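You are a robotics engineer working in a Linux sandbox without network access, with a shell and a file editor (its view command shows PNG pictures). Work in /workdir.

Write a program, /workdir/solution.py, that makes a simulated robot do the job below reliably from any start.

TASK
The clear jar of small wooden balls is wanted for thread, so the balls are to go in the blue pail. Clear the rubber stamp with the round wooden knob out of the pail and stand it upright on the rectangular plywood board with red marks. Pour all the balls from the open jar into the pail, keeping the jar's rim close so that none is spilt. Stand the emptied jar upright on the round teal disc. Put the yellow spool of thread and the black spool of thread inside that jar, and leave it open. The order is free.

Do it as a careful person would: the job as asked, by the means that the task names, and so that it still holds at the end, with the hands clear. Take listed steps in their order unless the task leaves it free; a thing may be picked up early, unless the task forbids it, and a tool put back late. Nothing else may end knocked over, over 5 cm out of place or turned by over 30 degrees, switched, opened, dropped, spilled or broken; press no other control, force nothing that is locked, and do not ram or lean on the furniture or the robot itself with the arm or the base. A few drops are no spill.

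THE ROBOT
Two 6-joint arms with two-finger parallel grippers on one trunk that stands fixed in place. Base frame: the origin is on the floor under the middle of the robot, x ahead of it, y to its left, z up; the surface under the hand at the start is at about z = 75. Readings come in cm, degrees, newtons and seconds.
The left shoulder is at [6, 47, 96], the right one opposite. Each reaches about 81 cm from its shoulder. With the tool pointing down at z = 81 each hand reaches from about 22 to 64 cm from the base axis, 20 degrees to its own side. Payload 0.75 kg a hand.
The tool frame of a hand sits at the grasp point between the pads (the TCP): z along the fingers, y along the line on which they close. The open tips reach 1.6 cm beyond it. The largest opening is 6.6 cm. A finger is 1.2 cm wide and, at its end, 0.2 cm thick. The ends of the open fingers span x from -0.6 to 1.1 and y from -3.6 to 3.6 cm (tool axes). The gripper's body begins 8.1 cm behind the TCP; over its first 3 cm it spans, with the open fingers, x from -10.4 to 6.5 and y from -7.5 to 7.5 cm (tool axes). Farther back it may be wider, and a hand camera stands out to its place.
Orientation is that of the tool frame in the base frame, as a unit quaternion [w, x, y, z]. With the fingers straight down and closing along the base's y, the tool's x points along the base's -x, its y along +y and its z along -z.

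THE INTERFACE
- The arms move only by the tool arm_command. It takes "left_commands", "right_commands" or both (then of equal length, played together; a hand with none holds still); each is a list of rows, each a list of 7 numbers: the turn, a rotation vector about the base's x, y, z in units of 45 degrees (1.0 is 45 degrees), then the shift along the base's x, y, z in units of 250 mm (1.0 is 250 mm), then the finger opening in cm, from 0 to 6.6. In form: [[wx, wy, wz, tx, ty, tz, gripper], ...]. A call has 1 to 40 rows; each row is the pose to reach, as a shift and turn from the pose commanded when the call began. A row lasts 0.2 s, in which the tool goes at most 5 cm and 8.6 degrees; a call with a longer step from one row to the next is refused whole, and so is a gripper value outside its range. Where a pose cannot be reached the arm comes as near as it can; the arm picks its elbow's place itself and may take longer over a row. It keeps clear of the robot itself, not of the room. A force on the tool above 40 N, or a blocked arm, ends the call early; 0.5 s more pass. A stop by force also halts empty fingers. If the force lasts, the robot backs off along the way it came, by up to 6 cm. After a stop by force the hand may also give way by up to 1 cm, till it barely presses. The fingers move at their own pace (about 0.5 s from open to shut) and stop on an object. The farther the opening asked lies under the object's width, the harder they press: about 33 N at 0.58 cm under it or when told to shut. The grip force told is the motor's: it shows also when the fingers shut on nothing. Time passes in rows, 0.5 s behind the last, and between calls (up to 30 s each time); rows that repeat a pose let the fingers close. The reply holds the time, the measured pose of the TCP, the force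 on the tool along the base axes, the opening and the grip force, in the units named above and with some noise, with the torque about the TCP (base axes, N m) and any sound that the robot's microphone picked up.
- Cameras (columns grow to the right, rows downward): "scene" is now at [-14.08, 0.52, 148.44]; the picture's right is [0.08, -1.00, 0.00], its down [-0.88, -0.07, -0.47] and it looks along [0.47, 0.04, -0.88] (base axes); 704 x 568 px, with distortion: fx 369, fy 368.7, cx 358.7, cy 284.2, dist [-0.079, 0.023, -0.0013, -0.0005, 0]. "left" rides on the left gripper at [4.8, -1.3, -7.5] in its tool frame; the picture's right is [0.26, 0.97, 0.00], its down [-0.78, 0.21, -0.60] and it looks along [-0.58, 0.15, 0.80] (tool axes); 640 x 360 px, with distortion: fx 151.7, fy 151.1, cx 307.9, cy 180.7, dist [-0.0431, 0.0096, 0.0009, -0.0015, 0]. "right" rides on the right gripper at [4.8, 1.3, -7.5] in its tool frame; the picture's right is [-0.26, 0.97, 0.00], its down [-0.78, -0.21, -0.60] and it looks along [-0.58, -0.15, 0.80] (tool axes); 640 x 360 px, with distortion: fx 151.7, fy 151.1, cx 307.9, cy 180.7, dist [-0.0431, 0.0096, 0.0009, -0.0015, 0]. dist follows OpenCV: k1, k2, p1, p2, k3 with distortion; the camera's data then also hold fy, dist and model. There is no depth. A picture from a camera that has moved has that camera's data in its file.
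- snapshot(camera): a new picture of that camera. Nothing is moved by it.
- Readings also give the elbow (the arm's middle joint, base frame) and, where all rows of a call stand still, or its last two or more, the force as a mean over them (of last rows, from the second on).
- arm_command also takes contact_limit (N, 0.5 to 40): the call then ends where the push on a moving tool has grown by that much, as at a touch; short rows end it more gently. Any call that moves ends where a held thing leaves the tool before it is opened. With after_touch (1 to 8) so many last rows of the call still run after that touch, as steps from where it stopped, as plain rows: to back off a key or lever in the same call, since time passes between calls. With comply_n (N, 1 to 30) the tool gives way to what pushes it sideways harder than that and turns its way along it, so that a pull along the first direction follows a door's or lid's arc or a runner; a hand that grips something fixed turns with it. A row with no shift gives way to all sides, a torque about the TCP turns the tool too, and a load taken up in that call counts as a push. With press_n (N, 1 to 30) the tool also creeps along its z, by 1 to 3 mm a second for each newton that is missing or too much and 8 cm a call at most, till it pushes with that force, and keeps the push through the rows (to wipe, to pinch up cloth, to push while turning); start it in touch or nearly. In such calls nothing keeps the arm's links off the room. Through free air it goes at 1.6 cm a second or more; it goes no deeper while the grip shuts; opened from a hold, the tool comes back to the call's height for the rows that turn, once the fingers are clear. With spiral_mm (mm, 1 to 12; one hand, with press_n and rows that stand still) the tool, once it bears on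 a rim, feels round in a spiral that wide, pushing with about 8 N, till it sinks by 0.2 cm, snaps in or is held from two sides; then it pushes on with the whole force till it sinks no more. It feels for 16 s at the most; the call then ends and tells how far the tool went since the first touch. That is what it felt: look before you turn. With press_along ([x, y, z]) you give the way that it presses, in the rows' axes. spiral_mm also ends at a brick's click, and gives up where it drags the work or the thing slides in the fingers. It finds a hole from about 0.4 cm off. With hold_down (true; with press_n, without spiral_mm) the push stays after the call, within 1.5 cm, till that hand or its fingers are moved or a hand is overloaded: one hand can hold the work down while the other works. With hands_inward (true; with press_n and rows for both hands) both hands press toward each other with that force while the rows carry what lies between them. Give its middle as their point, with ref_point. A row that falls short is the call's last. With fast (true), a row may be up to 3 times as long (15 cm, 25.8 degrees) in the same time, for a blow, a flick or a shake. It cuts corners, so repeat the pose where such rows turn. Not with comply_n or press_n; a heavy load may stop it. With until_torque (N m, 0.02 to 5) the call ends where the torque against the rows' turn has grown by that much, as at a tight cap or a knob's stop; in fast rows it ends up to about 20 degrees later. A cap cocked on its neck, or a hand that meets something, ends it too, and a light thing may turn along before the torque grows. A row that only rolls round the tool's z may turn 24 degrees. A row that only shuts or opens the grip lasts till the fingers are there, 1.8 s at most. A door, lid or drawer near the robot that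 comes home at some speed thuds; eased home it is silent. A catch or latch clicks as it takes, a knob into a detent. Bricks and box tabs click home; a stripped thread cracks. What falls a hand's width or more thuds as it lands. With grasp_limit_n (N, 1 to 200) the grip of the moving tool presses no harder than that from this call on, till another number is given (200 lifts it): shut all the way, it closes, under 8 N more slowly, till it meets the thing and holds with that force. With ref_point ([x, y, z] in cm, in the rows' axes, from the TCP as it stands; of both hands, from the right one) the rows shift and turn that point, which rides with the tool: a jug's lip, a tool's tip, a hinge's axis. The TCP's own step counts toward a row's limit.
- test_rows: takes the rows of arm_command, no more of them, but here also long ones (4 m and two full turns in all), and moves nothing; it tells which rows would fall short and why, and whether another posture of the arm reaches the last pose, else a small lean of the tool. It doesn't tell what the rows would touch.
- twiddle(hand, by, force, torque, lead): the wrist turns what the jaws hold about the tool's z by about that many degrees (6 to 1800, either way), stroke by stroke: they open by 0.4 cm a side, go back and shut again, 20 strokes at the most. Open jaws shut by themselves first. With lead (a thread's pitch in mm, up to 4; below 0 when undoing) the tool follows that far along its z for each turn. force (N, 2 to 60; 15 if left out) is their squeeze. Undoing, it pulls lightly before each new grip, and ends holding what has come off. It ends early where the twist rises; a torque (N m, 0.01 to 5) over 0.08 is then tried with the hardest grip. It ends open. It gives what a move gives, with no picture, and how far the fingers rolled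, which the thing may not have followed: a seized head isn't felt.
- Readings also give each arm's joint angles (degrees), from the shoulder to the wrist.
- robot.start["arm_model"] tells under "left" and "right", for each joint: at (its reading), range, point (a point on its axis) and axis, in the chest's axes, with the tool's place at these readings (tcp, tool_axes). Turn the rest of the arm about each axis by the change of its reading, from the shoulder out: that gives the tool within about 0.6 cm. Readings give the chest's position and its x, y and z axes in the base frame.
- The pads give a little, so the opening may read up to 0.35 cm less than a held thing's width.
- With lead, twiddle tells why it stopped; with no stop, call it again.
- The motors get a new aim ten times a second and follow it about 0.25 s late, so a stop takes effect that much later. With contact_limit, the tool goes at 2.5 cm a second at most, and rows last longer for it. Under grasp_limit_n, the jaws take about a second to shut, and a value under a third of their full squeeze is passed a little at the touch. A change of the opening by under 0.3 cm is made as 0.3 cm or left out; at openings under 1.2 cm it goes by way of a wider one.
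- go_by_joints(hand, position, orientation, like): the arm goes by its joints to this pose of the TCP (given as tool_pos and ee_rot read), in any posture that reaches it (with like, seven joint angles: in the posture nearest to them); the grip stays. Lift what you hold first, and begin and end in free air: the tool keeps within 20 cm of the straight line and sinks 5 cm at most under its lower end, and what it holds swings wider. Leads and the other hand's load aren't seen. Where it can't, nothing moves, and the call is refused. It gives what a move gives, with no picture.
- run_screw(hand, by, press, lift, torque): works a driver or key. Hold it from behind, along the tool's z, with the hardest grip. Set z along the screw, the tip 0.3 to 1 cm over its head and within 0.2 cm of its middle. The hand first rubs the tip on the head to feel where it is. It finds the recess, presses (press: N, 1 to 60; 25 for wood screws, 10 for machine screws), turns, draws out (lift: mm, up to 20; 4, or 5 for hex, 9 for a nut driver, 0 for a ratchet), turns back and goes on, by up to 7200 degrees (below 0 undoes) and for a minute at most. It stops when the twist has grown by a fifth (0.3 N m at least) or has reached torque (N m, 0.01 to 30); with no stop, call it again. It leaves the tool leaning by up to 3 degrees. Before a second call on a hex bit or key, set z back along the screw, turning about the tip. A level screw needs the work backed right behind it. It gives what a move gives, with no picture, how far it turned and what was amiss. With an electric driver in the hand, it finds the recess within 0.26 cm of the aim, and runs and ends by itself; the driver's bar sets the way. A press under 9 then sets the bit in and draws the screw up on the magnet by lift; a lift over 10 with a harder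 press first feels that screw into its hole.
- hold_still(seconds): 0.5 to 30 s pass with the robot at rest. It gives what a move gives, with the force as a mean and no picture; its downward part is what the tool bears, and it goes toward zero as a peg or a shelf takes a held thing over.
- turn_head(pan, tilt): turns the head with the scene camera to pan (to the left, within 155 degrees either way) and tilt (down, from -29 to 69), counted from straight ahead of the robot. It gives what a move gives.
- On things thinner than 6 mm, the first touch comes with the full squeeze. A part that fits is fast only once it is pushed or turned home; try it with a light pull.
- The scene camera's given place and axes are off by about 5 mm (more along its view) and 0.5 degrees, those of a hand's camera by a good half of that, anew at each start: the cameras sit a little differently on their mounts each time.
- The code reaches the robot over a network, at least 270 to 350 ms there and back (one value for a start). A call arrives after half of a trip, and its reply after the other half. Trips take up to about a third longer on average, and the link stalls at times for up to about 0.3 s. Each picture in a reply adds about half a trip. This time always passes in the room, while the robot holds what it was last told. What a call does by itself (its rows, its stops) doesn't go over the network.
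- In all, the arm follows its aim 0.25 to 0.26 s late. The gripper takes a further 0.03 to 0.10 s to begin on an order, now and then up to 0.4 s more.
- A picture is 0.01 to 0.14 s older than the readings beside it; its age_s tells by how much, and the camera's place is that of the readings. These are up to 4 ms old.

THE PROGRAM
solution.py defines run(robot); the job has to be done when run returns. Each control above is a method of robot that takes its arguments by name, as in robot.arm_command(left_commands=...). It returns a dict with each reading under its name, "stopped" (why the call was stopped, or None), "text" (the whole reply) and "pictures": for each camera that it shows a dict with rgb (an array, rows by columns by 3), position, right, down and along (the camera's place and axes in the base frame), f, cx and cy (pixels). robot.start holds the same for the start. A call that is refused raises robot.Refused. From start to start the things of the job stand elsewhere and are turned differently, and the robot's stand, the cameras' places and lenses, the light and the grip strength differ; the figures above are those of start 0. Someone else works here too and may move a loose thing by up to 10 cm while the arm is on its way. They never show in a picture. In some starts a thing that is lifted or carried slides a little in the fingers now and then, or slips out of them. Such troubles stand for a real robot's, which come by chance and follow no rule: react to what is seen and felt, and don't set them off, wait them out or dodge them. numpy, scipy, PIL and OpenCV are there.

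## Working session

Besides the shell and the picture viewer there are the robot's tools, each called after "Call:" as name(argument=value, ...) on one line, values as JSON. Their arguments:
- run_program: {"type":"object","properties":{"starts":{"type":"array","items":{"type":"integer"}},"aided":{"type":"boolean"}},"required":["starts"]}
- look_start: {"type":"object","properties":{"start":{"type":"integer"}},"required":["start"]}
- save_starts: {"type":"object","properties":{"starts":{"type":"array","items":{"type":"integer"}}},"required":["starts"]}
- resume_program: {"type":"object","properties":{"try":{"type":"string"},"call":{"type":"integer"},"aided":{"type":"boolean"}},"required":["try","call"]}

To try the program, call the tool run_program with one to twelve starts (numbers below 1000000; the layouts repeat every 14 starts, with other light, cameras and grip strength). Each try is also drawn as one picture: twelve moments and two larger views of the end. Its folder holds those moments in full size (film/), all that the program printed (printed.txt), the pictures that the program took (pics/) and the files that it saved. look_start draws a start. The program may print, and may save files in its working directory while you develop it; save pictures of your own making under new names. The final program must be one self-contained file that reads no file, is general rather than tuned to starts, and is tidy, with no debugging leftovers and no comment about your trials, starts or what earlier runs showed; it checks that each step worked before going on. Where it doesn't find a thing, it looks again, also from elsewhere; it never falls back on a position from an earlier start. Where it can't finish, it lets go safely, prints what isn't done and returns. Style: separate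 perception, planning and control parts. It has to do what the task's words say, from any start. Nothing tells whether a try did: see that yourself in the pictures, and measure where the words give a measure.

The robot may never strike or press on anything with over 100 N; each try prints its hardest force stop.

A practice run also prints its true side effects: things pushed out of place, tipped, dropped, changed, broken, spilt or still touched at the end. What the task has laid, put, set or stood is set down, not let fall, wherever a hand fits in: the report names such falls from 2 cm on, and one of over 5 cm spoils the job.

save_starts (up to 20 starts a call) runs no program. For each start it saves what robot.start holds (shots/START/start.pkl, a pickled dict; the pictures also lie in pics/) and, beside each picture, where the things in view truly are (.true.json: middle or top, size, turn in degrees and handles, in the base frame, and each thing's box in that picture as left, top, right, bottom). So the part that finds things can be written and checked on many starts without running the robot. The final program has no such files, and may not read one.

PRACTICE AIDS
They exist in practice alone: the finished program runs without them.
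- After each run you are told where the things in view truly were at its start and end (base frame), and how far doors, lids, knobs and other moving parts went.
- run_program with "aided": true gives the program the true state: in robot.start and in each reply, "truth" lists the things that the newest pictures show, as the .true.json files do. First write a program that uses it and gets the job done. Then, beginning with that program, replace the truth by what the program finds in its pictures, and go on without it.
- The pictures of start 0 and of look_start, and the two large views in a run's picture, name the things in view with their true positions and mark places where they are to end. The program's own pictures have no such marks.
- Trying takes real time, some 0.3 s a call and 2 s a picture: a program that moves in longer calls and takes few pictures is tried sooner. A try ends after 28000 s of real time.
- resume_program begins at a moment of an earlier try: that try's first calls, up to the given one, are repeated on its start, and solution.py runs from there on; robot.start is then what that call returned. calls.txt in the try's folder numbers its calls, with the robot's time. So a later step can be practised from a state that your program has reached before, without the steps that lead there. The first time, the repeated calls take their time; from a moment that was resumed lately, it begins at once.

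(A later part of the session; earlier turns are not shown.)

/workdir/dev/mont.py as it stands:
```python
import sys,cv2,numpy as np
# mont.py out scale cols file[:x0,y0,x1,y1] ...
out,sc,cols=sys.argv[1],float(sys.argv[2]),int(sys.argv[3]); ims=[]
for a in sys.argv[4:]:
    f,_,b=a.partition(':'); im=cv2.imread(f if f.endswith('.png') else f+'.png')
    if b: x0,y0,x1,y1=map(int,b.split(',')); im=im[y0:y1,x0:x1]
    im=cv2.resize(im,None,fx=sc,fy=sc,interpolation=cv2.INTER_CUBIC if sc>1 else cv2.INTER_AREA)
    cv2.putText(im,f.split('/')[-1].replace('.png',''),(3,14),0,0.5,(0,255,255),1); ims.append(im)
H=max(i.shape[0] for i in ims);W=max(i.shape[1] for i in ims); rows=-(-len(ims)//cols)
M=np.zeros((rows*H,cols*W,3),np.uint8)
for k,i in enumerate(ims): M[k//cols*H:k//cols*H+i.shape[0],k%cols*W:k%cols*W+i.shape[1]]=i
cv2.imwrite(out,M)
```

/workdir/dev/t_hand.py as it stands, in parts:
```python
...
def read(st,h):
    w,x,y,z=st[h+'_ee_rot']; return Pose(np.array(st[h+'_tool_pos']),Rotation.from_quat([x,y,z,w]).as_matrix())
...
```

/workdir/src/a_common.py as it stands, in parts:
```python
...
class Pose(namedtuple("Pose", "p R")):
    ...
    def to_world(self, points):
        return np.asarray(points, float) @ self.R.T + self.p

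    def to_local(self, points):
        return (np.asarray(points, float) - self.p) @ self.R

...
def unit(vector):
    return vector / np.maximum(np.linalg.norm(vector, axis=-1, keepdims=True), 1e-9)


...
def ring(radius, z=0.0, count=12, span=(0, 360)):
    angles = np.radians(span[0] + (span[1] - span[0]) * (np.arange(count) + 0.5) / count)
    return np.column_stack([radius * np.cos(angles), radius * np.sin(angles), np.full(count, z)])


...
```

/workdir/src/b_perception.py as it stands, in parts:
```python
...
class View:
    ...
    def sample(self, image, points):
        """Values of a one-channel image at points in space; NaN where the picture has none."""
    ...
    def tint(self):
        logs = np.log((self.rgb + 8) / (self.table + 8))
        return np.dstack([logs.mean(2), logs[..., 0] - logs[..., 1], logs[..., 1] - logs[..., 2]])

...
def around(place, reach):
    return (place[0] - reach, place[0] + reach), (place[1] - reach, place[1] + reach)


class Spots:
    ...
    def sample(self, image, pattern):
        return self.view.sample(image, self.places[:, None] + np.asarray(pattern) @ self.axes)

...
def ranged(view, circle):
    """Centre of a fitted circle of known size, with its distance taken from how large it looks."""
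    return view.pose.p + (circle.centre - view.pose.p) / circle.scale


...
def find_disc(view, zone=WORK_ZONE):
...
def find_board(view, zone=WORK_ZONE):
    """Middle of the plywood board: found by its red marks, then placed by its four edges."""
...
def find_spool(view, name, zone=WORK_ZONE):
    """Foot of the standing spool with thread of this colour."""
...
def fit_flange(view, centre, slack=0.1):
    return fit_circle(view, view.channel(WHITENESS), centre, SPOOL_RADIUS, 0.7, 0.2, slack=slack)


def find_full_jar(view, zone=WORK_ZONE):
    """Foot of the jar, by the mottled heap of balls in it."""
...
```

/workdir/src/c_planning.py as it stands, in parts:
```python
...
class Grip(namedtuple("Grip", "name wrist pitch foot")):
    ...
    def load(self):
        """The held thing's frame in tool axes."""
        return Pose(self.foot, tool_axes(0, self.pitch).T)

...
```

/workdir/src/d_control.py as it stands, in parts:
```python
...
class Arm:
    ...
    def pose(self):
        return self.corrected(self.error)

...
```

```bash
cd /workdir && cut -c1-230 runs/007_start2/printed.txt | head -190; ls runs/007_start2 runs/007_start2/pics | tr '\n' ' '
```

```text
#1 t1  r turn_head -> [ 27.23 -22.72 119.73] F[-3. -4. -7.] w6.6
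#2 t3 look_around/park/travel l 5 rows d[-0.09  0.03 -7.44] g6.6 -> [ 30.11  46.94 111.9 ] F[12. -0.  8.] w6.6
#3 t6 look_around/park/travel r 11 rows d[  2.77 -24.29  -7.72] g6.6 -> [ 30.11 -47.14 112.17] F[11.  1.  8.] w6.6
#4 look_around/head_view snapshot scene
#5 t12 take_stamp/travel l 17 rows d[  6.9  -38.34 -13.36] g6.6 -> [36.71  8.76 98.92] F[ 1. -1.  6.] w6.6
#6 take_stamp/look snapshot left
   . located [ 2.11 -5.41 -5.3 ] [-0.03 -0.69  0.38] matches 20 
   . pail None [36.91  8.72 75.  ]
   . knob Circle(centre=array([36.91,  8.93, 81.55]), scale=np.float64(0.8845541213499092), support=np.float64(0.6111111111111112)) [37.68  8.35 78.6 ]
#7 t15 take_stamp/settle l 6 rows d[ 0.26  0.73 -7.69] g5.2 -> [36.65  9.55 90.77] F[-12.  13.  -2.] w5.2
#8 t16 take_stamp/settle l 1 rows d[ 0.37 -0.04  0.38] g5.2 -> [36.95  9.59 90.93] F[-10.   9.  -2.] w5.2
#9 take_stamp/look snapshot left
   . located [ 2.11 -5.41 -5.3 ] [-0.03 -0.69  0.38] matches 3 FAILED
   . knob Circle(centre=array([37.04,  8.74, 81.59]), scale=np.float64(0.9222080449401235), support=np.float64(0.7083333333333334)) [37.46  8.4  80.19]
#10 t19 take_stamp/settle l 4 rows d[ 0.16 -0.23 -5.86] g5.2 -> [37.38  9.15 85.61] F[ 0. -2.  7.] w5.2
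#11 t20 take_stamp/settle l 1 rows d[-0.22  0.17 -0.46] g5.2 -> [37.23  9.34 85.04] F[ 2. -2.  6.] w5.2
#12 take_stamp/look snapshot left
   . knob Circle(centre=array([37.2 ,  8.66, 81.35]), scale=np.float64(1.0490973908938666), support=np.float64(0.6805555555555556)) [36.97  8.85 81.85]
#13 t22 take_stamp/settle l 2 rows d[-0.02 -0.05 -2.86] g5.2 -> [37.22  9.36 82.34] F[ 2. -3.  6.] w5.2
#14 take_stamp/look snapshot left
#15 t23 take_stamp/grasp/set_opening l 2 rows d[0. 0. 0.] g0.0 -> [37.19  9.37 82.17] F[-2.  2.  5.] w2.95
#16 t25 take_stamp l 3 rows d[0. 0. 4.] g0.0 -> [36.71  9.9  83.7 ] F[-1.  0. -9.] w2.92
#17 take_stamp/look snapshot left
#18 t30 stand_stamp/travel l 18 rows d[ 9.15 24.71  6.57] g0.0 -> [46.32 33.86 93.05] F[ 1. -1.  5.] w2.92
#19 stand_stamp/look snapshot left
   . located [ 4.25 -4.18 -6.38] [ 0.31 -0.38 -0.03] matches 19 
#20 stand_stamp/check_unmoved/head_view snapshot scene
#21 t33 stand_stamp/lower_onto/settle l 5 rows d[-0.79  0.35 -7.68] g0.0 -> [45.52 34.29 85.29] F[ 2. -2.  6.] w2.92
#22 t34 stand_stamp/lower_onto/settle l 1 rows d[ 0.02 -0.04 -1.51] g0.0 -> [45.63 34.29 83.81] F[ 1. -2.  6.] w2.92
#23 t35 stand_stamp/lower_onto l 1 rows d[-0.09 -0.04 -0.3 ] g0.0 -> [45.53 34.26 83.44] F[ 2. -1.  6.] w2.92
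#24 t36 stand_stamp/lower_onto l 1 rows d[ 0.01 -0.01 -0.3 ] g0.0 -> [45.56 34.32 83.15] F[ 2. -0.  5.] w2.92
#25 t37 stand_stamp/lower_onto l 1 rows d[-0.02 -0.07 -0.3 ] g0.0 -> [45.51 34.35 82.83] F[0. 2. 6.] w2.92
#26 t38 stand_stamp/lower_onto l 1 rows d[ 0.03 -0.1  -0.3 ] g0.0 -> [45.52 34.22 82.58] F[2. 0. 6.] w2.92
#27 t39 stand_stamp/lower_onto l 1 rows d[ 0.02  0.03 -0.3 ] g0.0 -> [45.4  34.1  82.22] F[-1. -1.  6.] w2.92
#28 t40 stand_stamp/lower_onto l 1 rows d[ 0.14  0.15 -0.3 ] g0.0 -> [45.45 34.08 82.09] F[-10.   2.  10.] w2.88
#29 t41 stand_stamp/lower_onto l 1 rows d[ 0.09  0.17 -0.3 ] g0.0 -> [45.76 34.13 81.97] F[ 0. -1. 12.] w2.83
#30 t42 stand_stamp/lower_onto l 1 rows d[-0.22  0.12 -0.3 ] g0.0 -> [45.78 34.16 81.96] F[-1. -2. 12.] w2.83
#31 stand_stamp/look snapshot left
#32 t44 stand_stamp/release/set_opening l 2 rows d[0. 0. 0.] g5.3 -> [45.58 34.46 81.31] F[-3.  0.  3.] w5.3
#33 t46 stand_stamp l 3 rows d[0. 0. 5.] g6.6 -> [44.96 34.72 84.4 ] F[-0.  1. -9.] w6.6
#34 stand_stamp/look snapshot left
#35 t47 stand_stamp l 2 rows d[0. 0. 6.] g6.6 -> [45.13 34.67 90.35] F[ 0.  0. -9.] w6.6
#36 stand_stamp/look snapshot left
   . located [ 4.25 -4.18 -6.38] [ 0.31 -0.38 -0.03] matches 9 FAILED
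#37 t52 look_around/park/travel l 14 rows d[-15.46  12.69  21.53] g6.6 -> [ 30.61  47.13 113.33] F[12. -1.  6.] w6.6
#38 look_around/head_view snapshot scene
#39 t57 take_jar/bend_wrist r go_by_joints -> [ 44.04 -47.03 101.92] F[ 1. -2.  9.] w6.6
#40 t60 take_jar/travel r 9 rows d[ -1.49  12.27 -12.51] g6.6 -> [ 42.55 -34.84  89.54] F[4. 2. 8.] w6.6
#41 take_jar/look snapshot right
   . located [ 1.59 -2.57 -1.29] [ 0.22 -0.63  0.8 ] matches 48 
   . jar None [ 48.4 -32.8  75. ]
   . jar sides [ 49.44 -33.32  75.  ] 0.008376881
#42 t62 take_jar/settle r 4 rows d[-0.19  0.73 -6.75] g6.6 -> [ 41.87 -34.22  82.57] F[-9. -5.  5.] w6.6
#43 t63 take_jar/settle r 1 rows d[0.46 0.09 0.04] g6.6 -> [ 42.32 -34.08  82.45] F[-9. -5.  6.] w6.6
#44 take_jar/look snapshot right
   . jar sides [ 49.32 -33.34  75.  ] 0.03615889
#45 t65 take_jar/settle r 3 rows d[ 3.18  0.15 -1.55] g6.6 -> [ 45.51 -33.83  80.85] F[-10.  -2.   7.] w6.6
#46 take_jar/look snapshot right
   . jar sides [ 49.27 -33.3   75.  ] 0.037466086
#47 t67 take_jar/settle r 2 rows d[ 1.54  0.49 -0.96] g6.6 -> [ 47.11 -33.44  79.98] F[-8. -5.  7.] w6.6
#48 take_jar/look snapshot right
   . jar sides [ 48.97 -33.32  75.  ] 0.031482372
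#49 t68 take_jar/settle r 2 rows d[ 2.02  0.81 -1.3 ] g6.6 -> [ 49.06 -32.67  78.64] F[-9. -5.  6.] w6.6
#50 take_jar/look snapshot right
#51 t71 take_jar/grasp/set_opening r 2 rows d[0. 0. 0.] g0.0 -> [ 49.13 -32.52  78.6 ] F[-9. -4.  4.] w5.42
#52 t72 take_jar r 2 rows d[0.  0.  3.5] g0.0 -> [ 49.1  -32.54  80.8 ] F[  9.   3. -13.] w5.42
#53 take_jar/look snapshot right
#54 t78 pour/travel r 20 rows d[-10.92  42.8   19.41] g0.0 -> [ 38.71  10.04 100.63] F[ -6. -17.  -0.] w5.42
#55 pour/look snapshot right
   . located [ 1.59 -2.57 -1.29] [ 0.22 -0.63  0.8 ] matches None FAILED
#56 pour/check_unmoved/head_view snapshot scene
#57 t82 pour r 15 rows d[-4.76  1.71 -4.  ] g0.0 -> [33.59 11.78 96.61] F[ -6. -16.  -0.] w5.42
#58 t85 pour r 9 rows d[ 0.86 -0.29 -1.  ] g0.0 -> [34.5  11.45 95.79] F[ -6. -16.   1.] w5.42
#59 pour/look snapshot right
#60 pour/head_view snapshot scene
#61 t89 pour r 9 rows d[ 1.14 -0.56 -0.77] g0.0 -> [35.68 11.14 95.45] F[-1.  5.  4.] w5.42
#62 pour/look snapshot right
#63 pour/head_view snapshot scene
#64 t92 pour r 9 rows d[ 0.42 -1.35 -0.72] g0.0 -> [36.08  9.87 93.26] F[ 4. 13. -2.] w5.42
#65 pour/look snapshot right
#66 pour/head_view snapshot scene
#67 t95 pour r 7 rows d[-0.36 -0.93  2.51] g0.0 -> [35.92  8.92 94.81] F[ 7. 18. -6.] w5.42
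#68 pour/look snapshot right
#69 pour/head_view snapshot scene
#70 t98 pour r 6 rows d[-0.89 -0.49  2.21] g0.0 -> [35.12  8.56 97.76] F[ 5. 14. -3.] w5.42
#71 pour/look snapshot right
#72 pour/head_view snapshot scene
#73 t104 pour r 22 rows d[-1.09  3.22 -1.4 ] g0.0 -> [34.08 11.62 97.59] F[2. 6. 3.] w5.42
#74 t108 pour r 16 rows d[ 4.06 -1.36  2.64] g0.0 -> [37.88 10.52 99.29] F[ 5. 13. -0.] w5.42
#75 pour/look snapshot right
#76 t112 stand_jar/travel r 12 rows d[ -3.34 -20.07 -14.15] g0.0 -> [34.57 -9.87 87.14] F[0. 2. 6.] w5.42
#77 stand_jar/look snapshot right
   . located [ 1.59 -2.57 -1.29] [ 0.22 -0.63  0.8 ] matches 9 FAILED
#78 stand_jar/check_unmoved/head_view snapshot scene
#79 t115 stand_jar/lower_onto/settle r 4 rows d[ 0.    0.29 -5.44] g0.0 -> [34.39 -9.99 81.28] F[-4. -8.  7.] w5.42
#80 t116 stand_jar/lower_onto/settle r 1 rows d[0.13 0.38 0.32] g0.0 -> [34.39 -9.58 81.52] F[-7. -6.  7.] w5.42
#81 t117 stand_jar/lower_onto/settle r 1 rows d[ 0.13 -0.03 -1.42] g0.0 -> [34.5  -9.55 80.16] F[-6. -6.  7.] w5.42
#82 t118 stand_jar/lower_onto r 1 rows d[ 0.02 -0.06 -0.3 ] g0.0 -> [34.66 -9.58 79.87] F[-3. -6.  8.] w5.42
#83 t119 stand_jar/lower_onto r 1 rows d[-0.14 -0.03 -0.3 ] g0.0 -> [34.53 -9.52 79.63] F[-5. -4.  6.] w5.42
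#84 t120 stand_jar/lower_onto r 1 rows d[-0.01 -0.09 -0.3 ] g0.0 -> [34.55 -9.6  79.44] F[-4. -7.  5.] w5.42
#85 t121 stand_jar/lower_onto r 1 rows d[-0.03 -0.01 -0.3 ] g0.0 -> [34.54 -9.66 79.17] F[-4. -7. 10.] w5.42
#86 t122 stand_jar/lower_onto r 1 rows d[-0.02  0.05 -0.3 ] g0.0 -> [34.6  -9.46 79.17] F[-8. -8. 13.] w5.42
#87 t123 stand_jar/lower_onto r 1 rows d[-0.08 -0.15 -0.3 ] g0.0 -> [34.68 -9.39 79.18] F[-2. -1. 13.] w5.42
#88 t124 stand_jar/lower_onto r 1 rows d[-0.16 -0.22 -0.3 ] g0.0 -> [34.68 -9.39 79.17] F[-2. -1.  8.] w5.42
#89 stand_jar/look snapshot right
#90 t126 stand_jar/release/set_opening r 2 rows d[0. 0. 0.] g6.6 -> [34.47 -9.64 78.5 ] F[-0.  1.  5.] w6.6
#91 t128 stand_jar r 6 rows d[-4.22 -5.45  4.05] g6.6 -> [ 30.12 -15.34  81.29] F[  7.   7. -12.] w6.6
#92 stand_jar/look snapshot right
#93 t133 look_around/park/travel r 17 rows d[ 13.74 -30.95  19.87] g6.6 -> [ 43.69 -46.02 101.84] F[-11.  -1.   3.] w6.6
#94 look_around/head_view snapshot scene
#95 t137 take_spool/bend_wrist r go_by_joints -> [ 30.23 -46.99 111.08] F[ 1.  1. -8.] w6.6
#96 t141 take_spool/travel r 16 rows d[  7.86  25.41 -23.68] g6.6 -> [ 37.78 -21.71  88.38] F[3. 2. 6.] w6.6
#97 take_spool/look snapshot right
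   . located [ 2.39 -1.87 -1.13] [ 0.37  0.35 -0.1 ] matches 55 
   . spool None [ 38.07 -22.39  75.  ] 0.3507027244619579
   . flange Circle(centre=array([ 38.27, -22.63,  79.3 ]), scale=np.float64(0.9943828886204865), support=np.float64(0.9722222222222222)) [ 38.3  -22.62  79.21]
#98 t144 take_spool/settle r 4 rows d[ 0.39 -1.09 -5.49] g4.6 -> [ 38.02 -22.62  82.81] F[1. 1. 6.] w4.6
#99 t145 take_spool/settle r 1 rows d[ 0.13 -0.17 -0.01] g4.6 -> [ 38.12 -22.87  82.63] F[-5. -3.  3.] w4.6
#100 t146 take_spool/settle r 1 rows d[0.03 0.08 0.17] g4.6 -> [ 37.99 -23.    82.55] F[-11.  -8.   1.] w4.6
#101 t147 take_spool/settle r 1 rows d[0.16 0.21 0.25] g4.6 -> [ 38.13 -22.94  82.66] F[-9. -8. -2.] w4.6
#102 t148 take_spool/settle r 1 rows d[0.02 0.15 0.14] g4.6 -> [ 38.15 -22.9   82.68] F[-9. -7.  0.] w4.6
#103 take_spool/look snapshot right
   . flange Circle(centre=array([ 38.23, -22.61,  79.3 ]), scale=np.float64(0.9963521906685869), support=np.float64(1.0)) [ 38.24 -22.61  79.26]
#104 t150 take_spool/settle r 2 rows d[-0.01  0.13 -2.41] g4.6 -> [ 38.58 -22.36  80.84] F[3. 2. 6.] w4.6
#105 t151 take_spool/settle r 1 rows d[-0.47 -0.41 -0.57] g4.6 -> [ 38.15 -22.67  80.21] F[2. 2. 4.] w4.6
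#106 take_spool/look snapshot right
#107 t153 take_spool/grasp/set_opening r 2 rows d[0. 0. 0.] g0.0 -> [ 38.08 -22.75  80.12] F[3. 2. 7.] w2.65
#108 t154 take_spool r 2 rows d[0. 0. 3.] g0.0 -> [ 37.35 -23.26  81.5 ] F[-1. -1. -8.] w2.65
#109 take_spool/look snapshot right
#110 t158 stow_spool/travel r 9 rows d[ 0.53 14.26  9.61] g0.0 -> [38.59 -8.82 92.32] F[-12. -17.  -4.] w2.65
#111 stow_spool/look snapshot right
   . located [ 2.71 -1.24 -0.86] [ 0.21  0.63 -0.04] matches 68 
#112 t160 stow_spool/settle r 3 rows d[-4.27 -2.46 -1.22] g0.0 -> [ 34.32 -11.05  89.92] F[13. 15.  0.] w2.65
#113 t161 stow_spool/settle r 1 rows d[-0.06 -0.25  1.18] g0.0 -> [ 34.17 -11.25  91.08] F[11. 16. -0.] w2.65
#114 stow_spool/look snapshot right
   . located [ 2.7  -1.22 -0.99] [ 0.11  0.62 -0.04] matches 58 
#115 t164 stow_spool/settle r 3 rows d[ 0.21 -0.01 -3.97] g0.0 -> [ 34.32 -11.15  88.84] F[2. 3. 6.] w2.65
#116 t165 stow_spool/settle r 1 rows d[ 0.04 -0.14 -1.74] g0.0 -> [ 34.25 -11.34  86.93] F[-2. -2.  5.] w2.65
#117 t166 stow_spool/settle r 1 rows d[0.11 0.05 0.17] g0.0 -> [ 34.36 -11.52  86.76] F[ -8. -10.   1.] w2.65
#118 t167 stow_spool/settle r 1 rows d[-0.    0.23  0.34] g0.0 -> [ 34.42 -11.31  86.95] F[-11. -12.  -2.] w2.65
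#119 stow_spool/look snapshot right
#120 t168 stow_spool/settle r 1 rows d[-0.04  0.02 -1.45] g0.0 -> [ 34.64 -11.11  86.1 ] F[2. 1. 5.] w2.65
#121 t169 stow_spool/settle r 1 rows d[-0.28 -0.18 -0.6 ] g0.0 -> [ 34.37 -11.3   85.53] F[1. 1. 6.] w2.65
#122 stow_spool/look snapshot right
#123 t170 stow_spool/settle r 1 rows d[ 0.04  0.08 -1.36] g0.0 -> [ 34.5  -11.16  84.55] F[2. 4. 5.] w2.65
#124 t172 stow_spool/settle r 1 rows d[-0.14 -0.13 -0.55] g0.0 -> [ 34.44 -11.06  84.07] F[ 8. 11. 14.] w2.65
#125 t172 stow_spool/settle r 1 rows d[-0.08 -0.23 -0.07] g0.0 -> [ 34.4  -11.08  84.07] F[ 4.  8. 11.] w2.65
#126 t174 stow_spool/settle r 1 rows d[-0.04 -0.21 -0.07] g0.0 -> [ 34.36 -11.12  84.08] F[ 5.  9. 11.] w2.65
#127 t174 stow_spool/settle r 1 rows d[-0.   -0.17 -0.08] g0.0 -> [ 34.26 -11.28  84.12] F[ 0.  2. 10.] w2.65
#128 stow_spool/look snapshot right
#129 t181 stow_spool/release/set_opening r 2 rows d[0. 0. 0.] g3.1 -> [ 34.25 -11.4   84.12] F[ 3.  4. 12.] w2.65
#130 stow_spool/look snapshot right
#131 t183 stow_spool/set_opening r 2 rows d[0. 0. 0.] g2.0 -> [ 34.23 -11.47  84.03] F[ 0.  1. 10.] w2.65
#132 t184 stow_spool r 3 rows d[0. 0. 4.] g2.0 -> [ 33.57 -12.37  85.21] F[-1. -2. -9.] w2.65
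#133 t186 stow_spool r 3 rows d[4.53 3.07 5.89] g6.6 -> [38.31 -8.99 92.69] F[-14. -16.  -4.] w2.65
#134 stow_spool/look snapshot right
#135 t189 take_spool/travel r 9 rows d[ 11.85 -15.65  -4.48] g6.6 -> [ 50.36 -24.26  88.72] F[3. 3. 6.] w2.67
#136 take_spool/look snapshot right
   . located [ 2.18 -2.4  -0.85] [ 0.48  0.2  -0.12] matches 69 
   . spool None [ 50.09 -24.22  75.  ] 0.12399372022952071
   . flange Circle(centre=array([ 50.04, -24.61,  79.3 ]), scale=np.float64(0.9004272879565004), support=np.float64(0.4027777777777778)) [ 50.39 -24.38  77.49]
#137 t192 take_spool/settle r 4 rows d[-0.56 -0.29 -5.87] g4.6 -> [ 50.57 -23.87  87.91] F[-16.  -8.  -3.] w2.7 stopped in row 4 (right hand): the force on the tool passed its limit at 50 N (the readings are from after the stop); 
Traceback (most recent call last):
  File "solution.py", line 1117, in run
    _run(_Rec(robot))
    ~~~~^^^^^^^^^^^^^
  File "solution.py", line 1072, in run
    job.take_spool(name)
    ~~~~~~~~~~~~~~^^^^^^
  File "solution.py", line 1025, in take_spool
    arm.settle(pose.shifted(height * UP), 0.15)
    ~~~~~~~~~~^^^^^^^^^^^^^^^^^^^^^^^^^^^^^^^^^
  File "solution.py", line 816, in settle
    self.move(pose, pace=pace)
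    ~~~~~~~~~^^^^^^^^^^^^^^^^^
  File "solution.py", line 809, in move
    self.command([self.row(pose) for pose in path])
    ~~~~~~~~~~~~^^^^^^^^^^^^^^^^^^^^^^^^^^^^^^^^^^^
  File "solution.py", line 786, in command
    raise Setback(f"the {self.hand} hand was stopped ({reply['stopped']})")
<run_path>.Setback: the right hand was stopped (stopped in row 4 (right hand): the force on the tool passed its limit at 50 N (the readings are from after the stop); the commanded pose is now the measured one)
calls 137 real 417 s cpu 12 s
runs/007_start2: calls.txt film film.png log.pkl pics printed.txt solution.py  runs/007_start2/pics: 000_left.json 000_left.png 000_right.json 000_right.png 000_scene.json 000_scene.png 005_scene.json 005_scene.png 008_left.json 008_left.png 011_left.json 011_left.png 015_left.json 015_left.png 017_left.json 017_left.png 021_left.json 021_left.png 023_left.json 023_left.png 025_scene.json 025_scene.png 038_left.json 038_left.png 041_left.json 041_left.png 044_left.json 044_left.png 046_scene.json 046_scene.png 050_right.json 050_right.png 053_right.json 053_right.png 056_right.json 056_right.png 058_right.json 058_right.png 060_right.json 060_right.png 064_right.json 064_right.png 067_right.json 067_right.png 068_scene.json 068_scene.png 072_right.json 072_right.png 073_scene.json 073_scene.png 075_right.json 075_right.png 076_scene.json 076_scene.png 078_right.json 078_right.png 079_scene.json 079_scene.png 081_right.json 081_right.png 082_scene.json 082_scene.png 084_right.json 084_right.png 085_scene.json 085_scene.png 089_right.json 089_right.png 092_right.json 092_right.png 093_scene.json 093_scene.png 105_right.json 105_right.png 109_right.json 109_right.png 111_scene.json 111_scene.png 115_right.json 115_right.png 121_right.json 121_right.png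 125_right.json 125_right.png 128_right.json 128_right.png 130_right.json 130_right.png 134_right.json 134_right.png 140_right.json 140_right.png 143_right.json 143_right.png 149_right.json 149_right.png 152_right.json 152_right.png 156_right.json 156_right.png 158_right.json 158_right.png 
```

View /workdir/runs/007_start2/film.png

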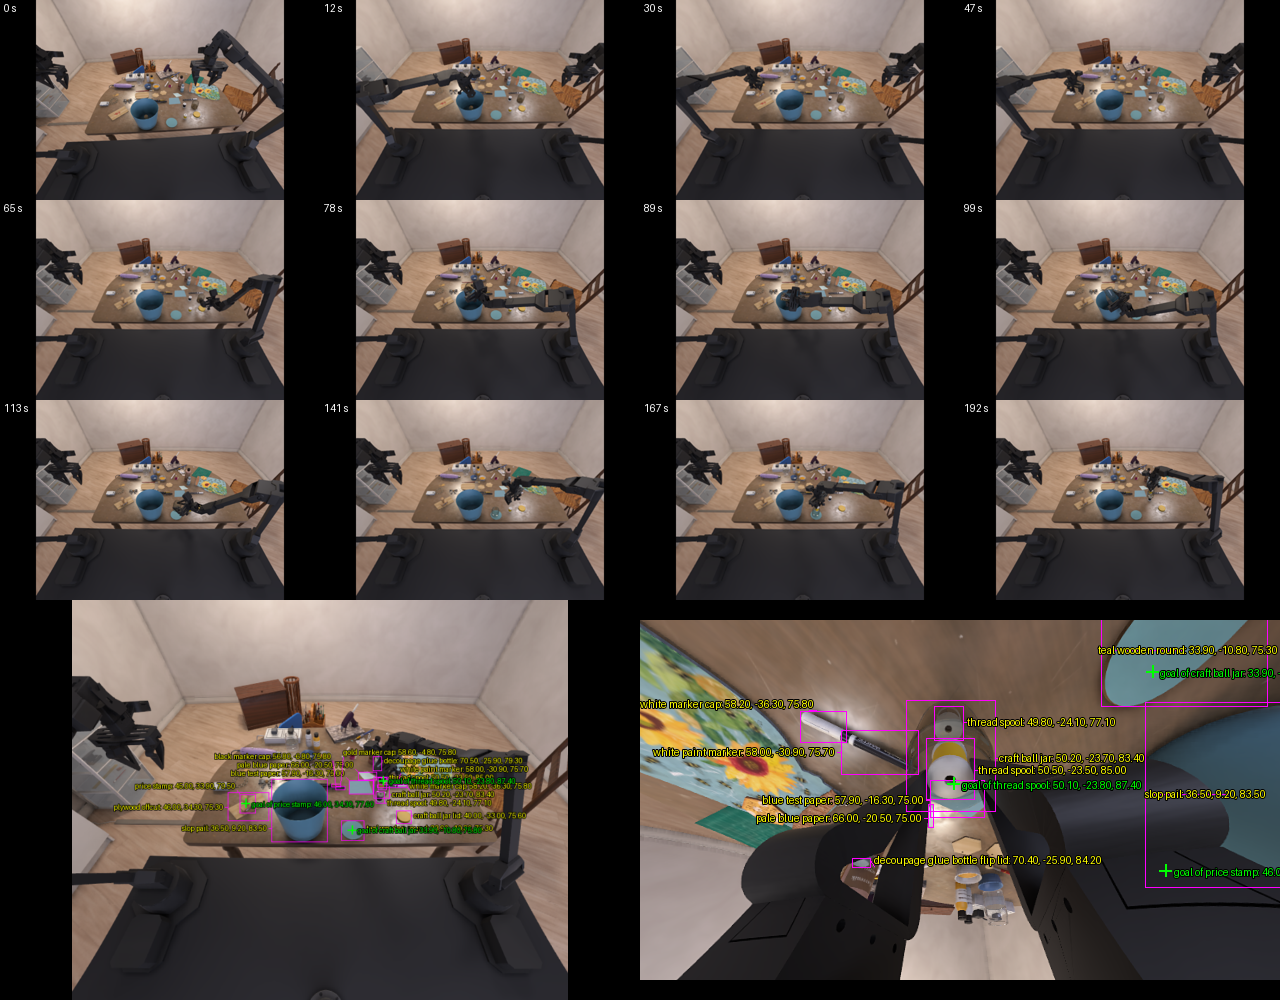

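```bash
cd /workdir/runs/007_start2/pics && python3 /workdir/dev/mont.py /tmp/m.png 1.0 2 008_left.png 011_left.png 015_left.png 017_left.png 023_left.png 038_left.png 041_left.png 044_left.png;  python3 /workdir/dev/mont.py /tmp/m2.png 1.0 2 050_right.png 056_right.png 060_right.png 067_right.png 072_right.png 075_right.png 078_right.png 084_right.png 089_right.png 092_right.png; python3 /workdir/dev/mont.py /tmp/m3.png 1.0 2 109_right.png 115_right.png 125_right.png 128_right.png 130_right.png 134_right.png 140_right.png 149_right.png
```

```text
(no output)
```

View /tmp/m.png

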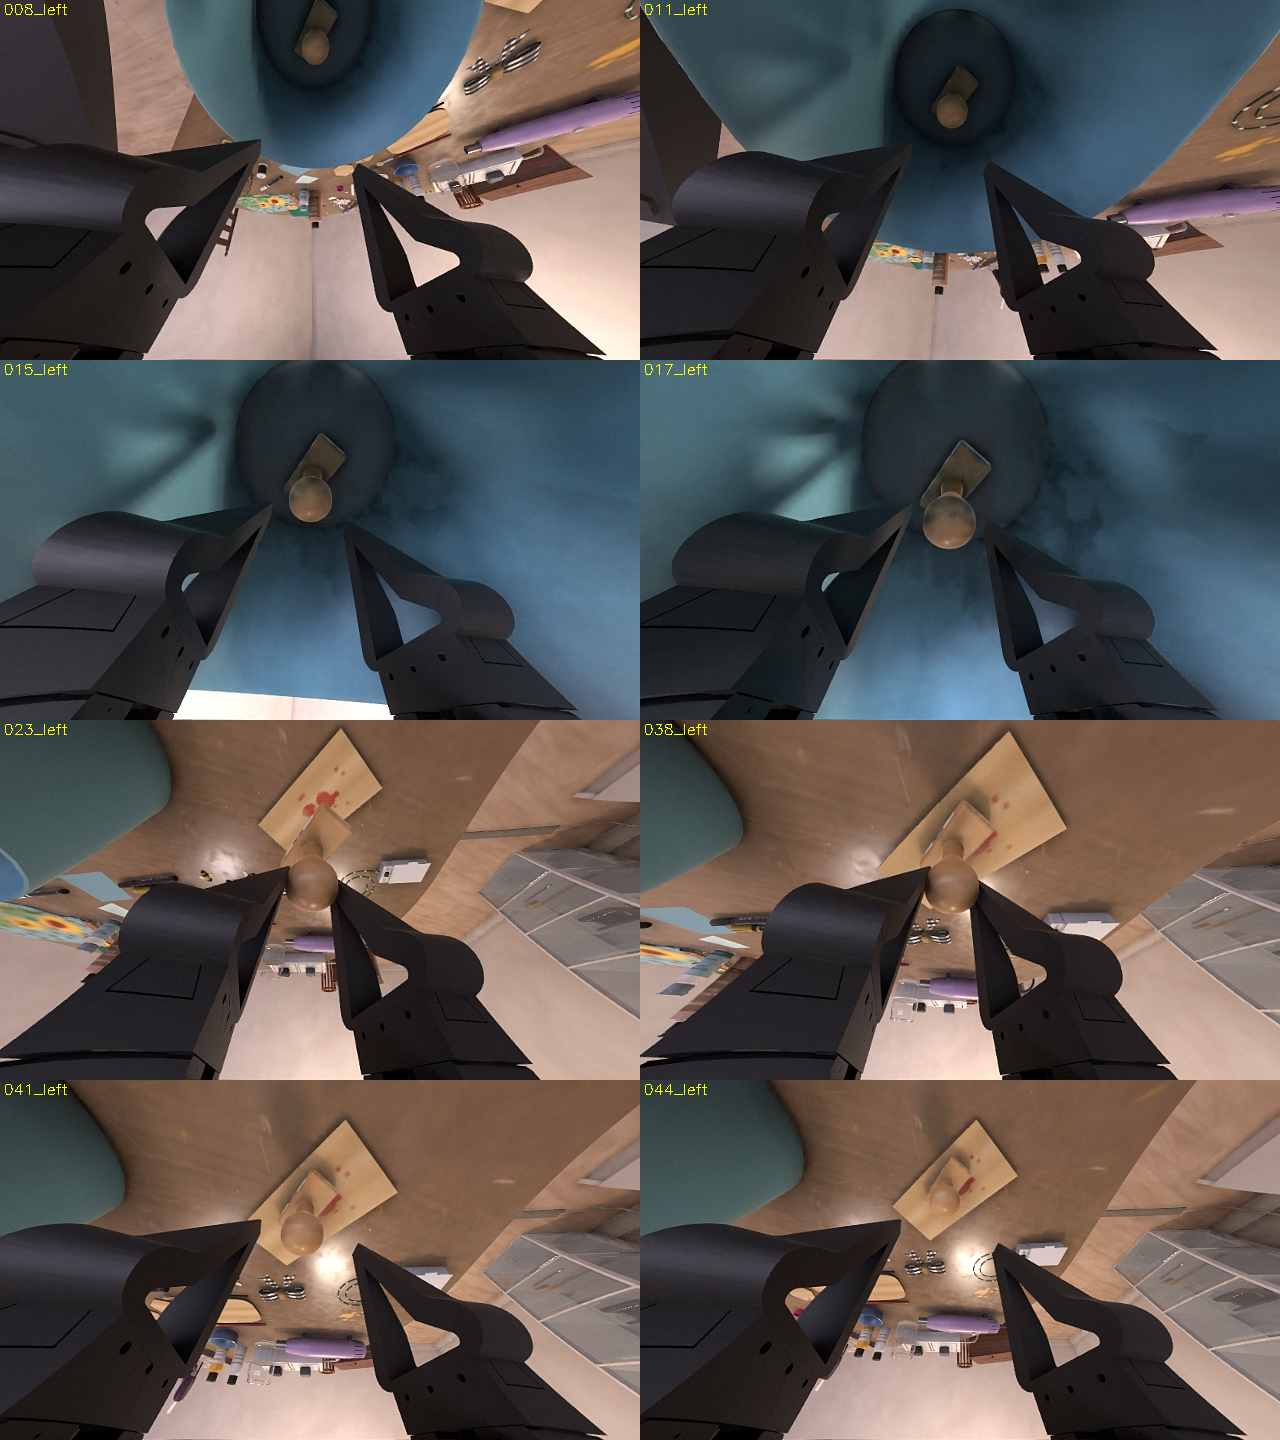

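View /tmp/m2.png

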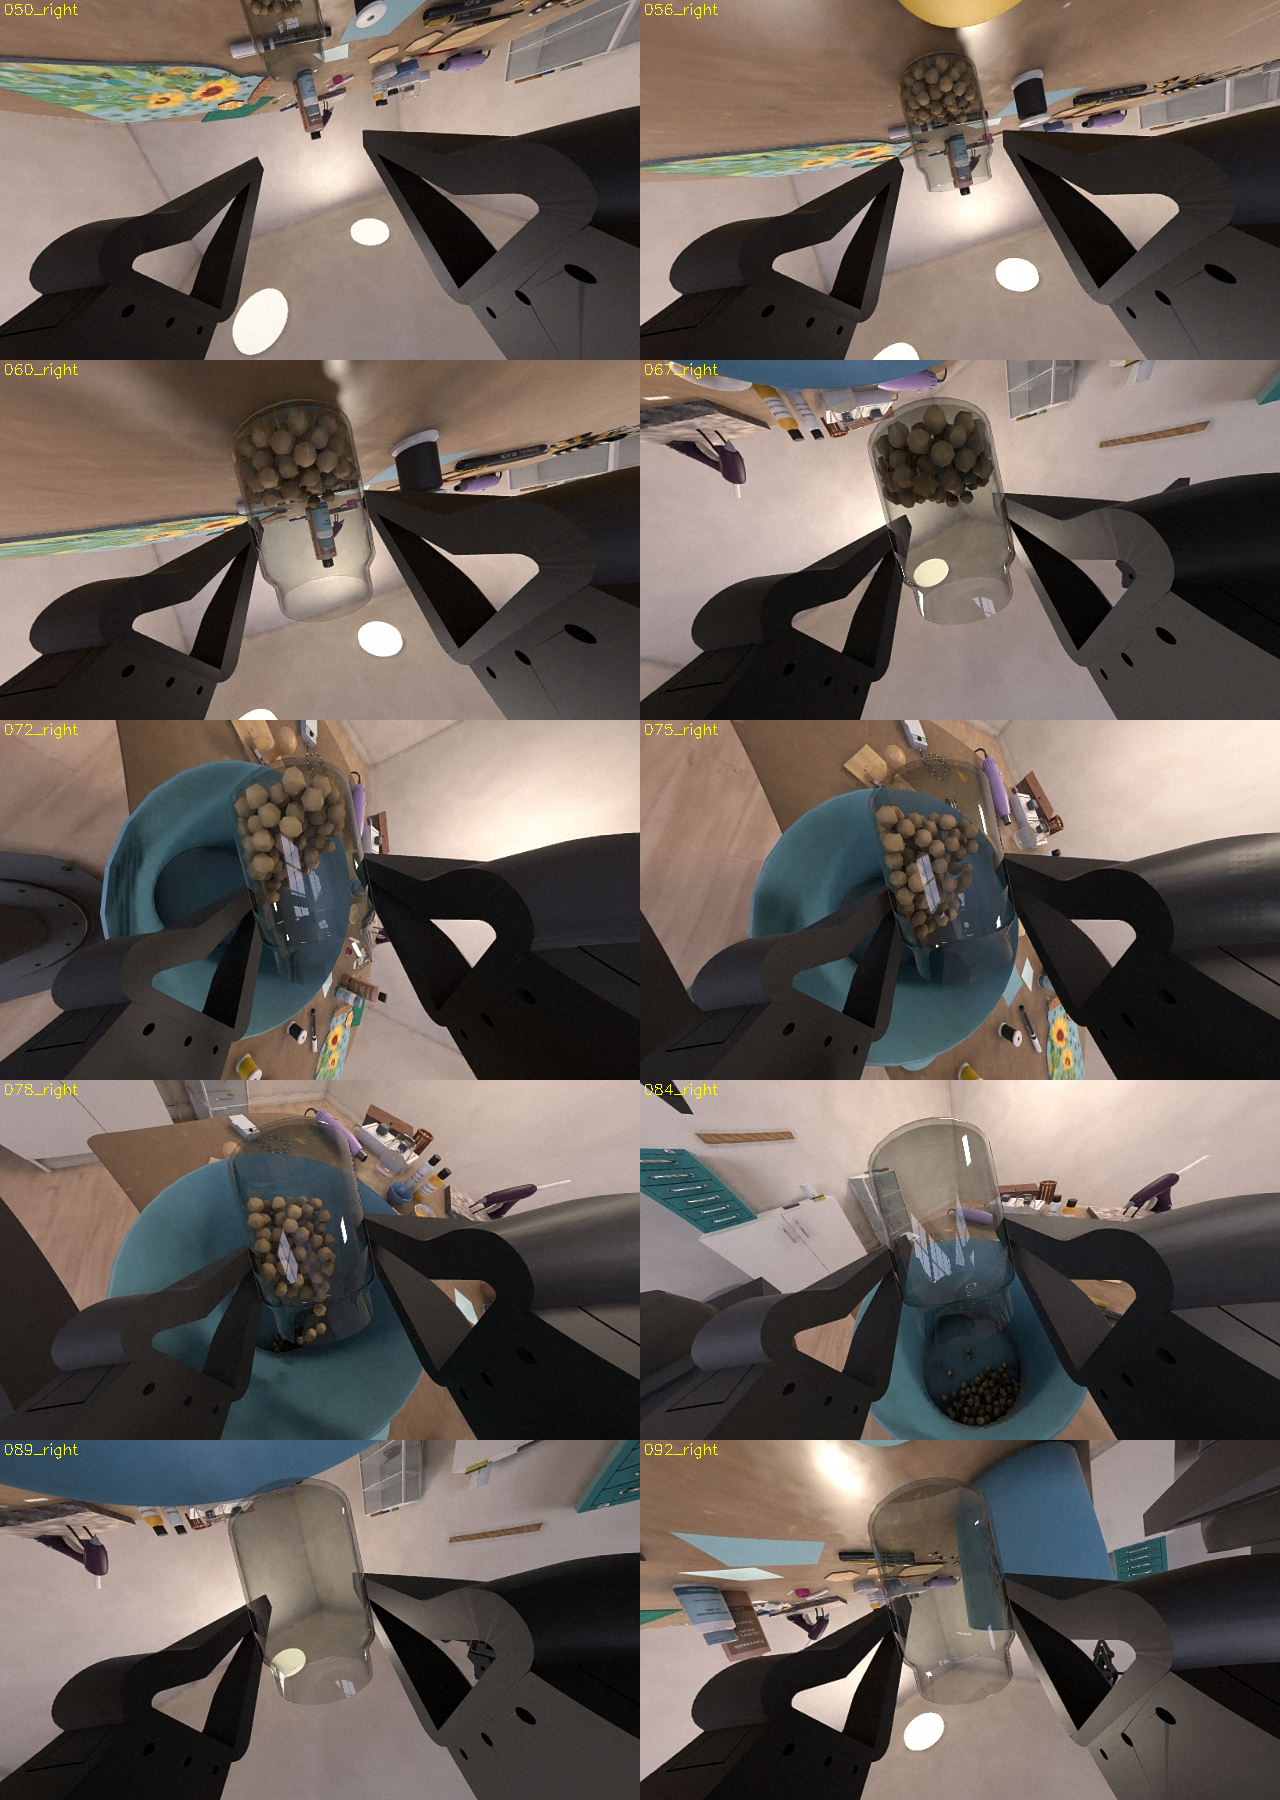

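View /tmp/m3.png

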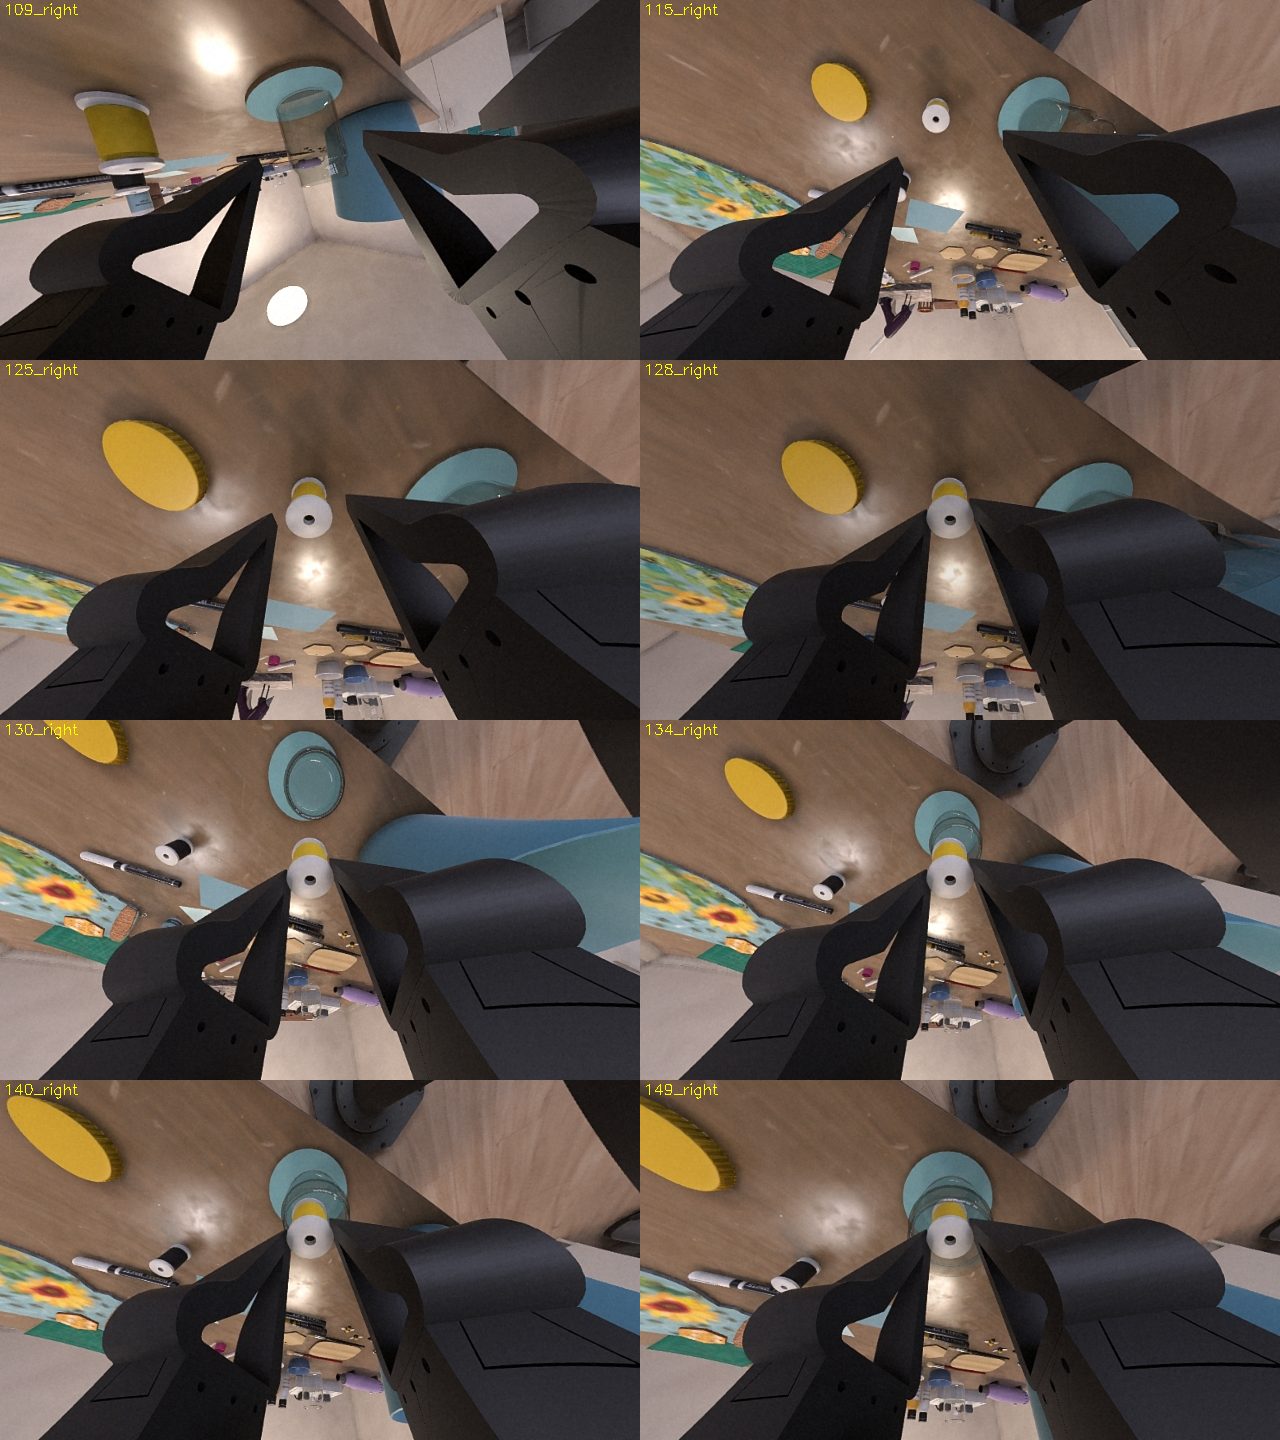

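```bash
cd /workdir/runs/007_start2/pics && python3 /workdir/dev/mont.py /tmp/m.png 3.0 3 130_right.png:240,0,380,130 134_right.png:240,60,380,190 149_right.png:240,70,380,200 041_left.png:240,60,380,190 044_left.png:240,30,380,160 158_right.png:240,70,380,200 111_scene.png:380,280,520,410 046_scene.png:180,250,320,380 111_scene.png:250,260,390,390
cat > /workdir/dev/rec.py <<'EOF'
import pickle,glob,os,re,sys,json
import numpy as np
def load_src(g,files=('a_common.py','b_perception.py','c_planning.py','d_control.py')):
    exec(''.join(open('/workdir/src/'+f).read() for f in files),g)
class Run:
    def __init__(s,path,g):
        s.g=g; s.path=path; s.d=pickle.load(open(path+'/log.pkl','rb'))
        files=sorted(f for f in glob.glob(path+'/pics/*.png') if not os.path.basename(f).startswith('000'))
        snaps=[i+1 for i,l in enumerate(s.d['log']) if l[0]=='snapshot']
        s.files=dict(zip(snaps,files)); s.views={v['n']:v for v in s.d['views']}
    def caller(s,n): return s.d['log'][n-1][3]
    def view(s,n):
        import cv2
        g=s.g; name,kw,rep,c=s.d['log'][n-1]; pic=dict(rep['pictures'][kw['camera']]); pic['rgb']=cv2.imread(s.files[n])[...,::-1].copy()
        v=g['View'](pic); v.file=s.files[n]
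        if n in s.views:
            r=s.views[n]; v.pose=g['Pose'](*r['pose']); v.tool=g['Pose'](*r['tool']); v.table=r['table']; v.width=r['width']; v.held=r['held']; v.error=r['error']
            v.hidden=np.unpackbits(r['hidden']).reshape(v.hidden.shape)
        else: v.table=g['table_colour'](v)
        return v
    def find(s,pat): return [n for n in s.files if re.search(pat,s.caller(n))]
EOF
cd /workdir; cat > /tmp/t1.py <<'EOF'
import sys; sys.path.insert(0,'/workdir/dev')
from rec import *; load_src(globals()); np.set_printoptions(suppress=True,precision=2,linewidth=200)
r=Run('runs/007_start2',globals())
print([(n,r.files[n][-13:]) for n in r.files])
for n in (19,31,34,36):
    v=r.view(n); print(n,find_board(v,around([45.9,34],5)),v.score)
for n in (44,46,48):
    v=r.view(n); print(n,find_full_jar(v,around([48.4,-33],4)),v.score)
for n in (97,103,111,114):
    v=r.view(n); print(n,find_disc(v,around([34,-11],4)),v.score)
    for name,p in (('yellow',[38.2,-22.6,75]),('black',[50,-24.3,75])):
        p=np.array(p,float); t=v.tint()
        to=unit((v.pose.p-p)*[1,1,0])
        print('   ',name,find_spool(v,name,around(p,3)),v.score,'top',np.array([np.nanmean(v.sample(t[...,k],p+ring(0.9,4.3,8))) for k in range(3)]),'body',np.array([np.nanmean(v.sample(t[...,k],p+1.25*to+[[0,0,1.2],[0,0,2]])) for k in range(3)]))
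for n in (106,109):
    v=r.view(n); c=fit_flange(v,v.tool.to_world([0.3,0,0.9])); print(n,c,v.tool.to_local(ranged(v,c)))
EOF
python3 /tmp/t1.py
```

```text
[(4, '005_scene.png'), (6, '/008_left.png'), (9, '/011_left.png'), (12, '/015_left.png'), (14, '/017_left.png'), (17, '/021_left.png'), (19, '/023_left.png'), (20, '025_scene.png'), (31, '/038_left.png'), (34, '/041_left.png'), (36, '/044_left.png'), (38, '046_scene.png'), (41, '050_right.png'), (44, '053_right.png'), (46, '056_right.png'), (48, '058_right.png'), (50, '060_right.png'), (53, '064_right.png'), (55, '067_right.png'), (56, '068_scene.png'), (59, '072_right.png'), (60, '073_scene.png'), (62, '075_right.png'), (63, '076_scene.png'), (65, '078_right.png'), (66, '079_scene.png'), (68, '081_right.png'), (69, '082_scene.png'), (71, '084_right.png'), (72, '085_scene.png'), (75, '089_right.png'), (77, '092_right.png'), (78, '093_scene.png'), (89, '105_right.png'), (92, '109_right.png'), (94, '111_scene.png'), (97, '115_right.png'), (103, '121_right.png'), (106, '125_right.png'), (109, '128_right.png'), (111, '130_right.png'), (114, '134_right.png'), (119, '140_right.png'), (122, '143_right.png'), (128, '149_right.png'), (130, '152_right.png'), (134, '156_right.png'), (136, '158_right.png')]
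19 [47.  34.  75.6] 0.5376575200499518
31 [46.8  34.05 75.6 ] 0.3697675849615671
34 [46.95 33.9  75.6 ] 0.3681364988983724
36 [46.55 33.6  75.6 ] 0.3628094379647376
44 [ 46.8 -33.8  75. ] 0.5999848510318054
46 [ 47.2 -33.8  75. ] 0.5926007897414859
48 [ 46.  -34.6  75. ] 0.603824758881608
97 [ 34.42 -11.07  75.5 ] 0.8221704634101866
    yellow None 0.30072358222983503 top [ 0.61 -0.17 -0.19] body [ 0.09 -0.1   0.18]
    black None 0.17085933053134034 top [nan nan nan] body [nan nan nan]
103 [ 34.39 -11.    75.5 ] 0.7912005017278716
    yellow [ 38.23 -22.61  75.  ] 0.640964666053024 top [ 0.52 -0.17 -0.19] body [-0.16 -0.05  0.48]
    black None 0.05716447579338495 top [nan nan nan] body [nan nan nan]
111 [ 34.39 -10.87  75.5 ] 0.7718030310701579
    yellow None 0.03353347416159869 top [-0.05  0.01  0.01] body [-0.08  0.02  0.01]
    black [ 50.17 -24.13  75.  ] 0.8562861278541919 top [ 0.66 -0.17 -0.19] body [-1.35 -0.13 -0.26]
114 [ 34.33 -10.92  75.5 ] 0.6282997770441903
    yellow None 0.08189033996424454 top [ 0.17 -0.05 -0.06] body [ 0.02 -0.02 -0.02]
    black [ 50.03 -24.18  75.  ] 0.8437476060526634 top [ 0.66 -0.17 -0.19] body [-1.34 -0.11 -0.3 ]
106 Circle(centre=array([ 38.28, -22.58,  79.13]), scale=np.float64(1.0139443293009072), support=np.float64(0.9861111111111112)) [ 0.27 -0.04  0.79]
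109 Circle(centre=array([ 37.49, -23.07,  80.55]), scale=np.float64(1.0167220679028977), support=np.float64(0.5)) [0.27 0.03 0.76]/tmp/t1.py:14: RuntimeWarning: Mean of empty slice
  print('   ',name,find_spool(v,name,around(p,3)),v.score,'top',np.array([np.nanmean(v.sample(t[...,k],p+ring(0.9,4.3,8))) for k in range(3)]),'body',np.array([np.nanmean(v.sample(t[...,k],p+1.25*to+[[0,0,1.2],[0,0,2]])) for k in range(3)]))
```

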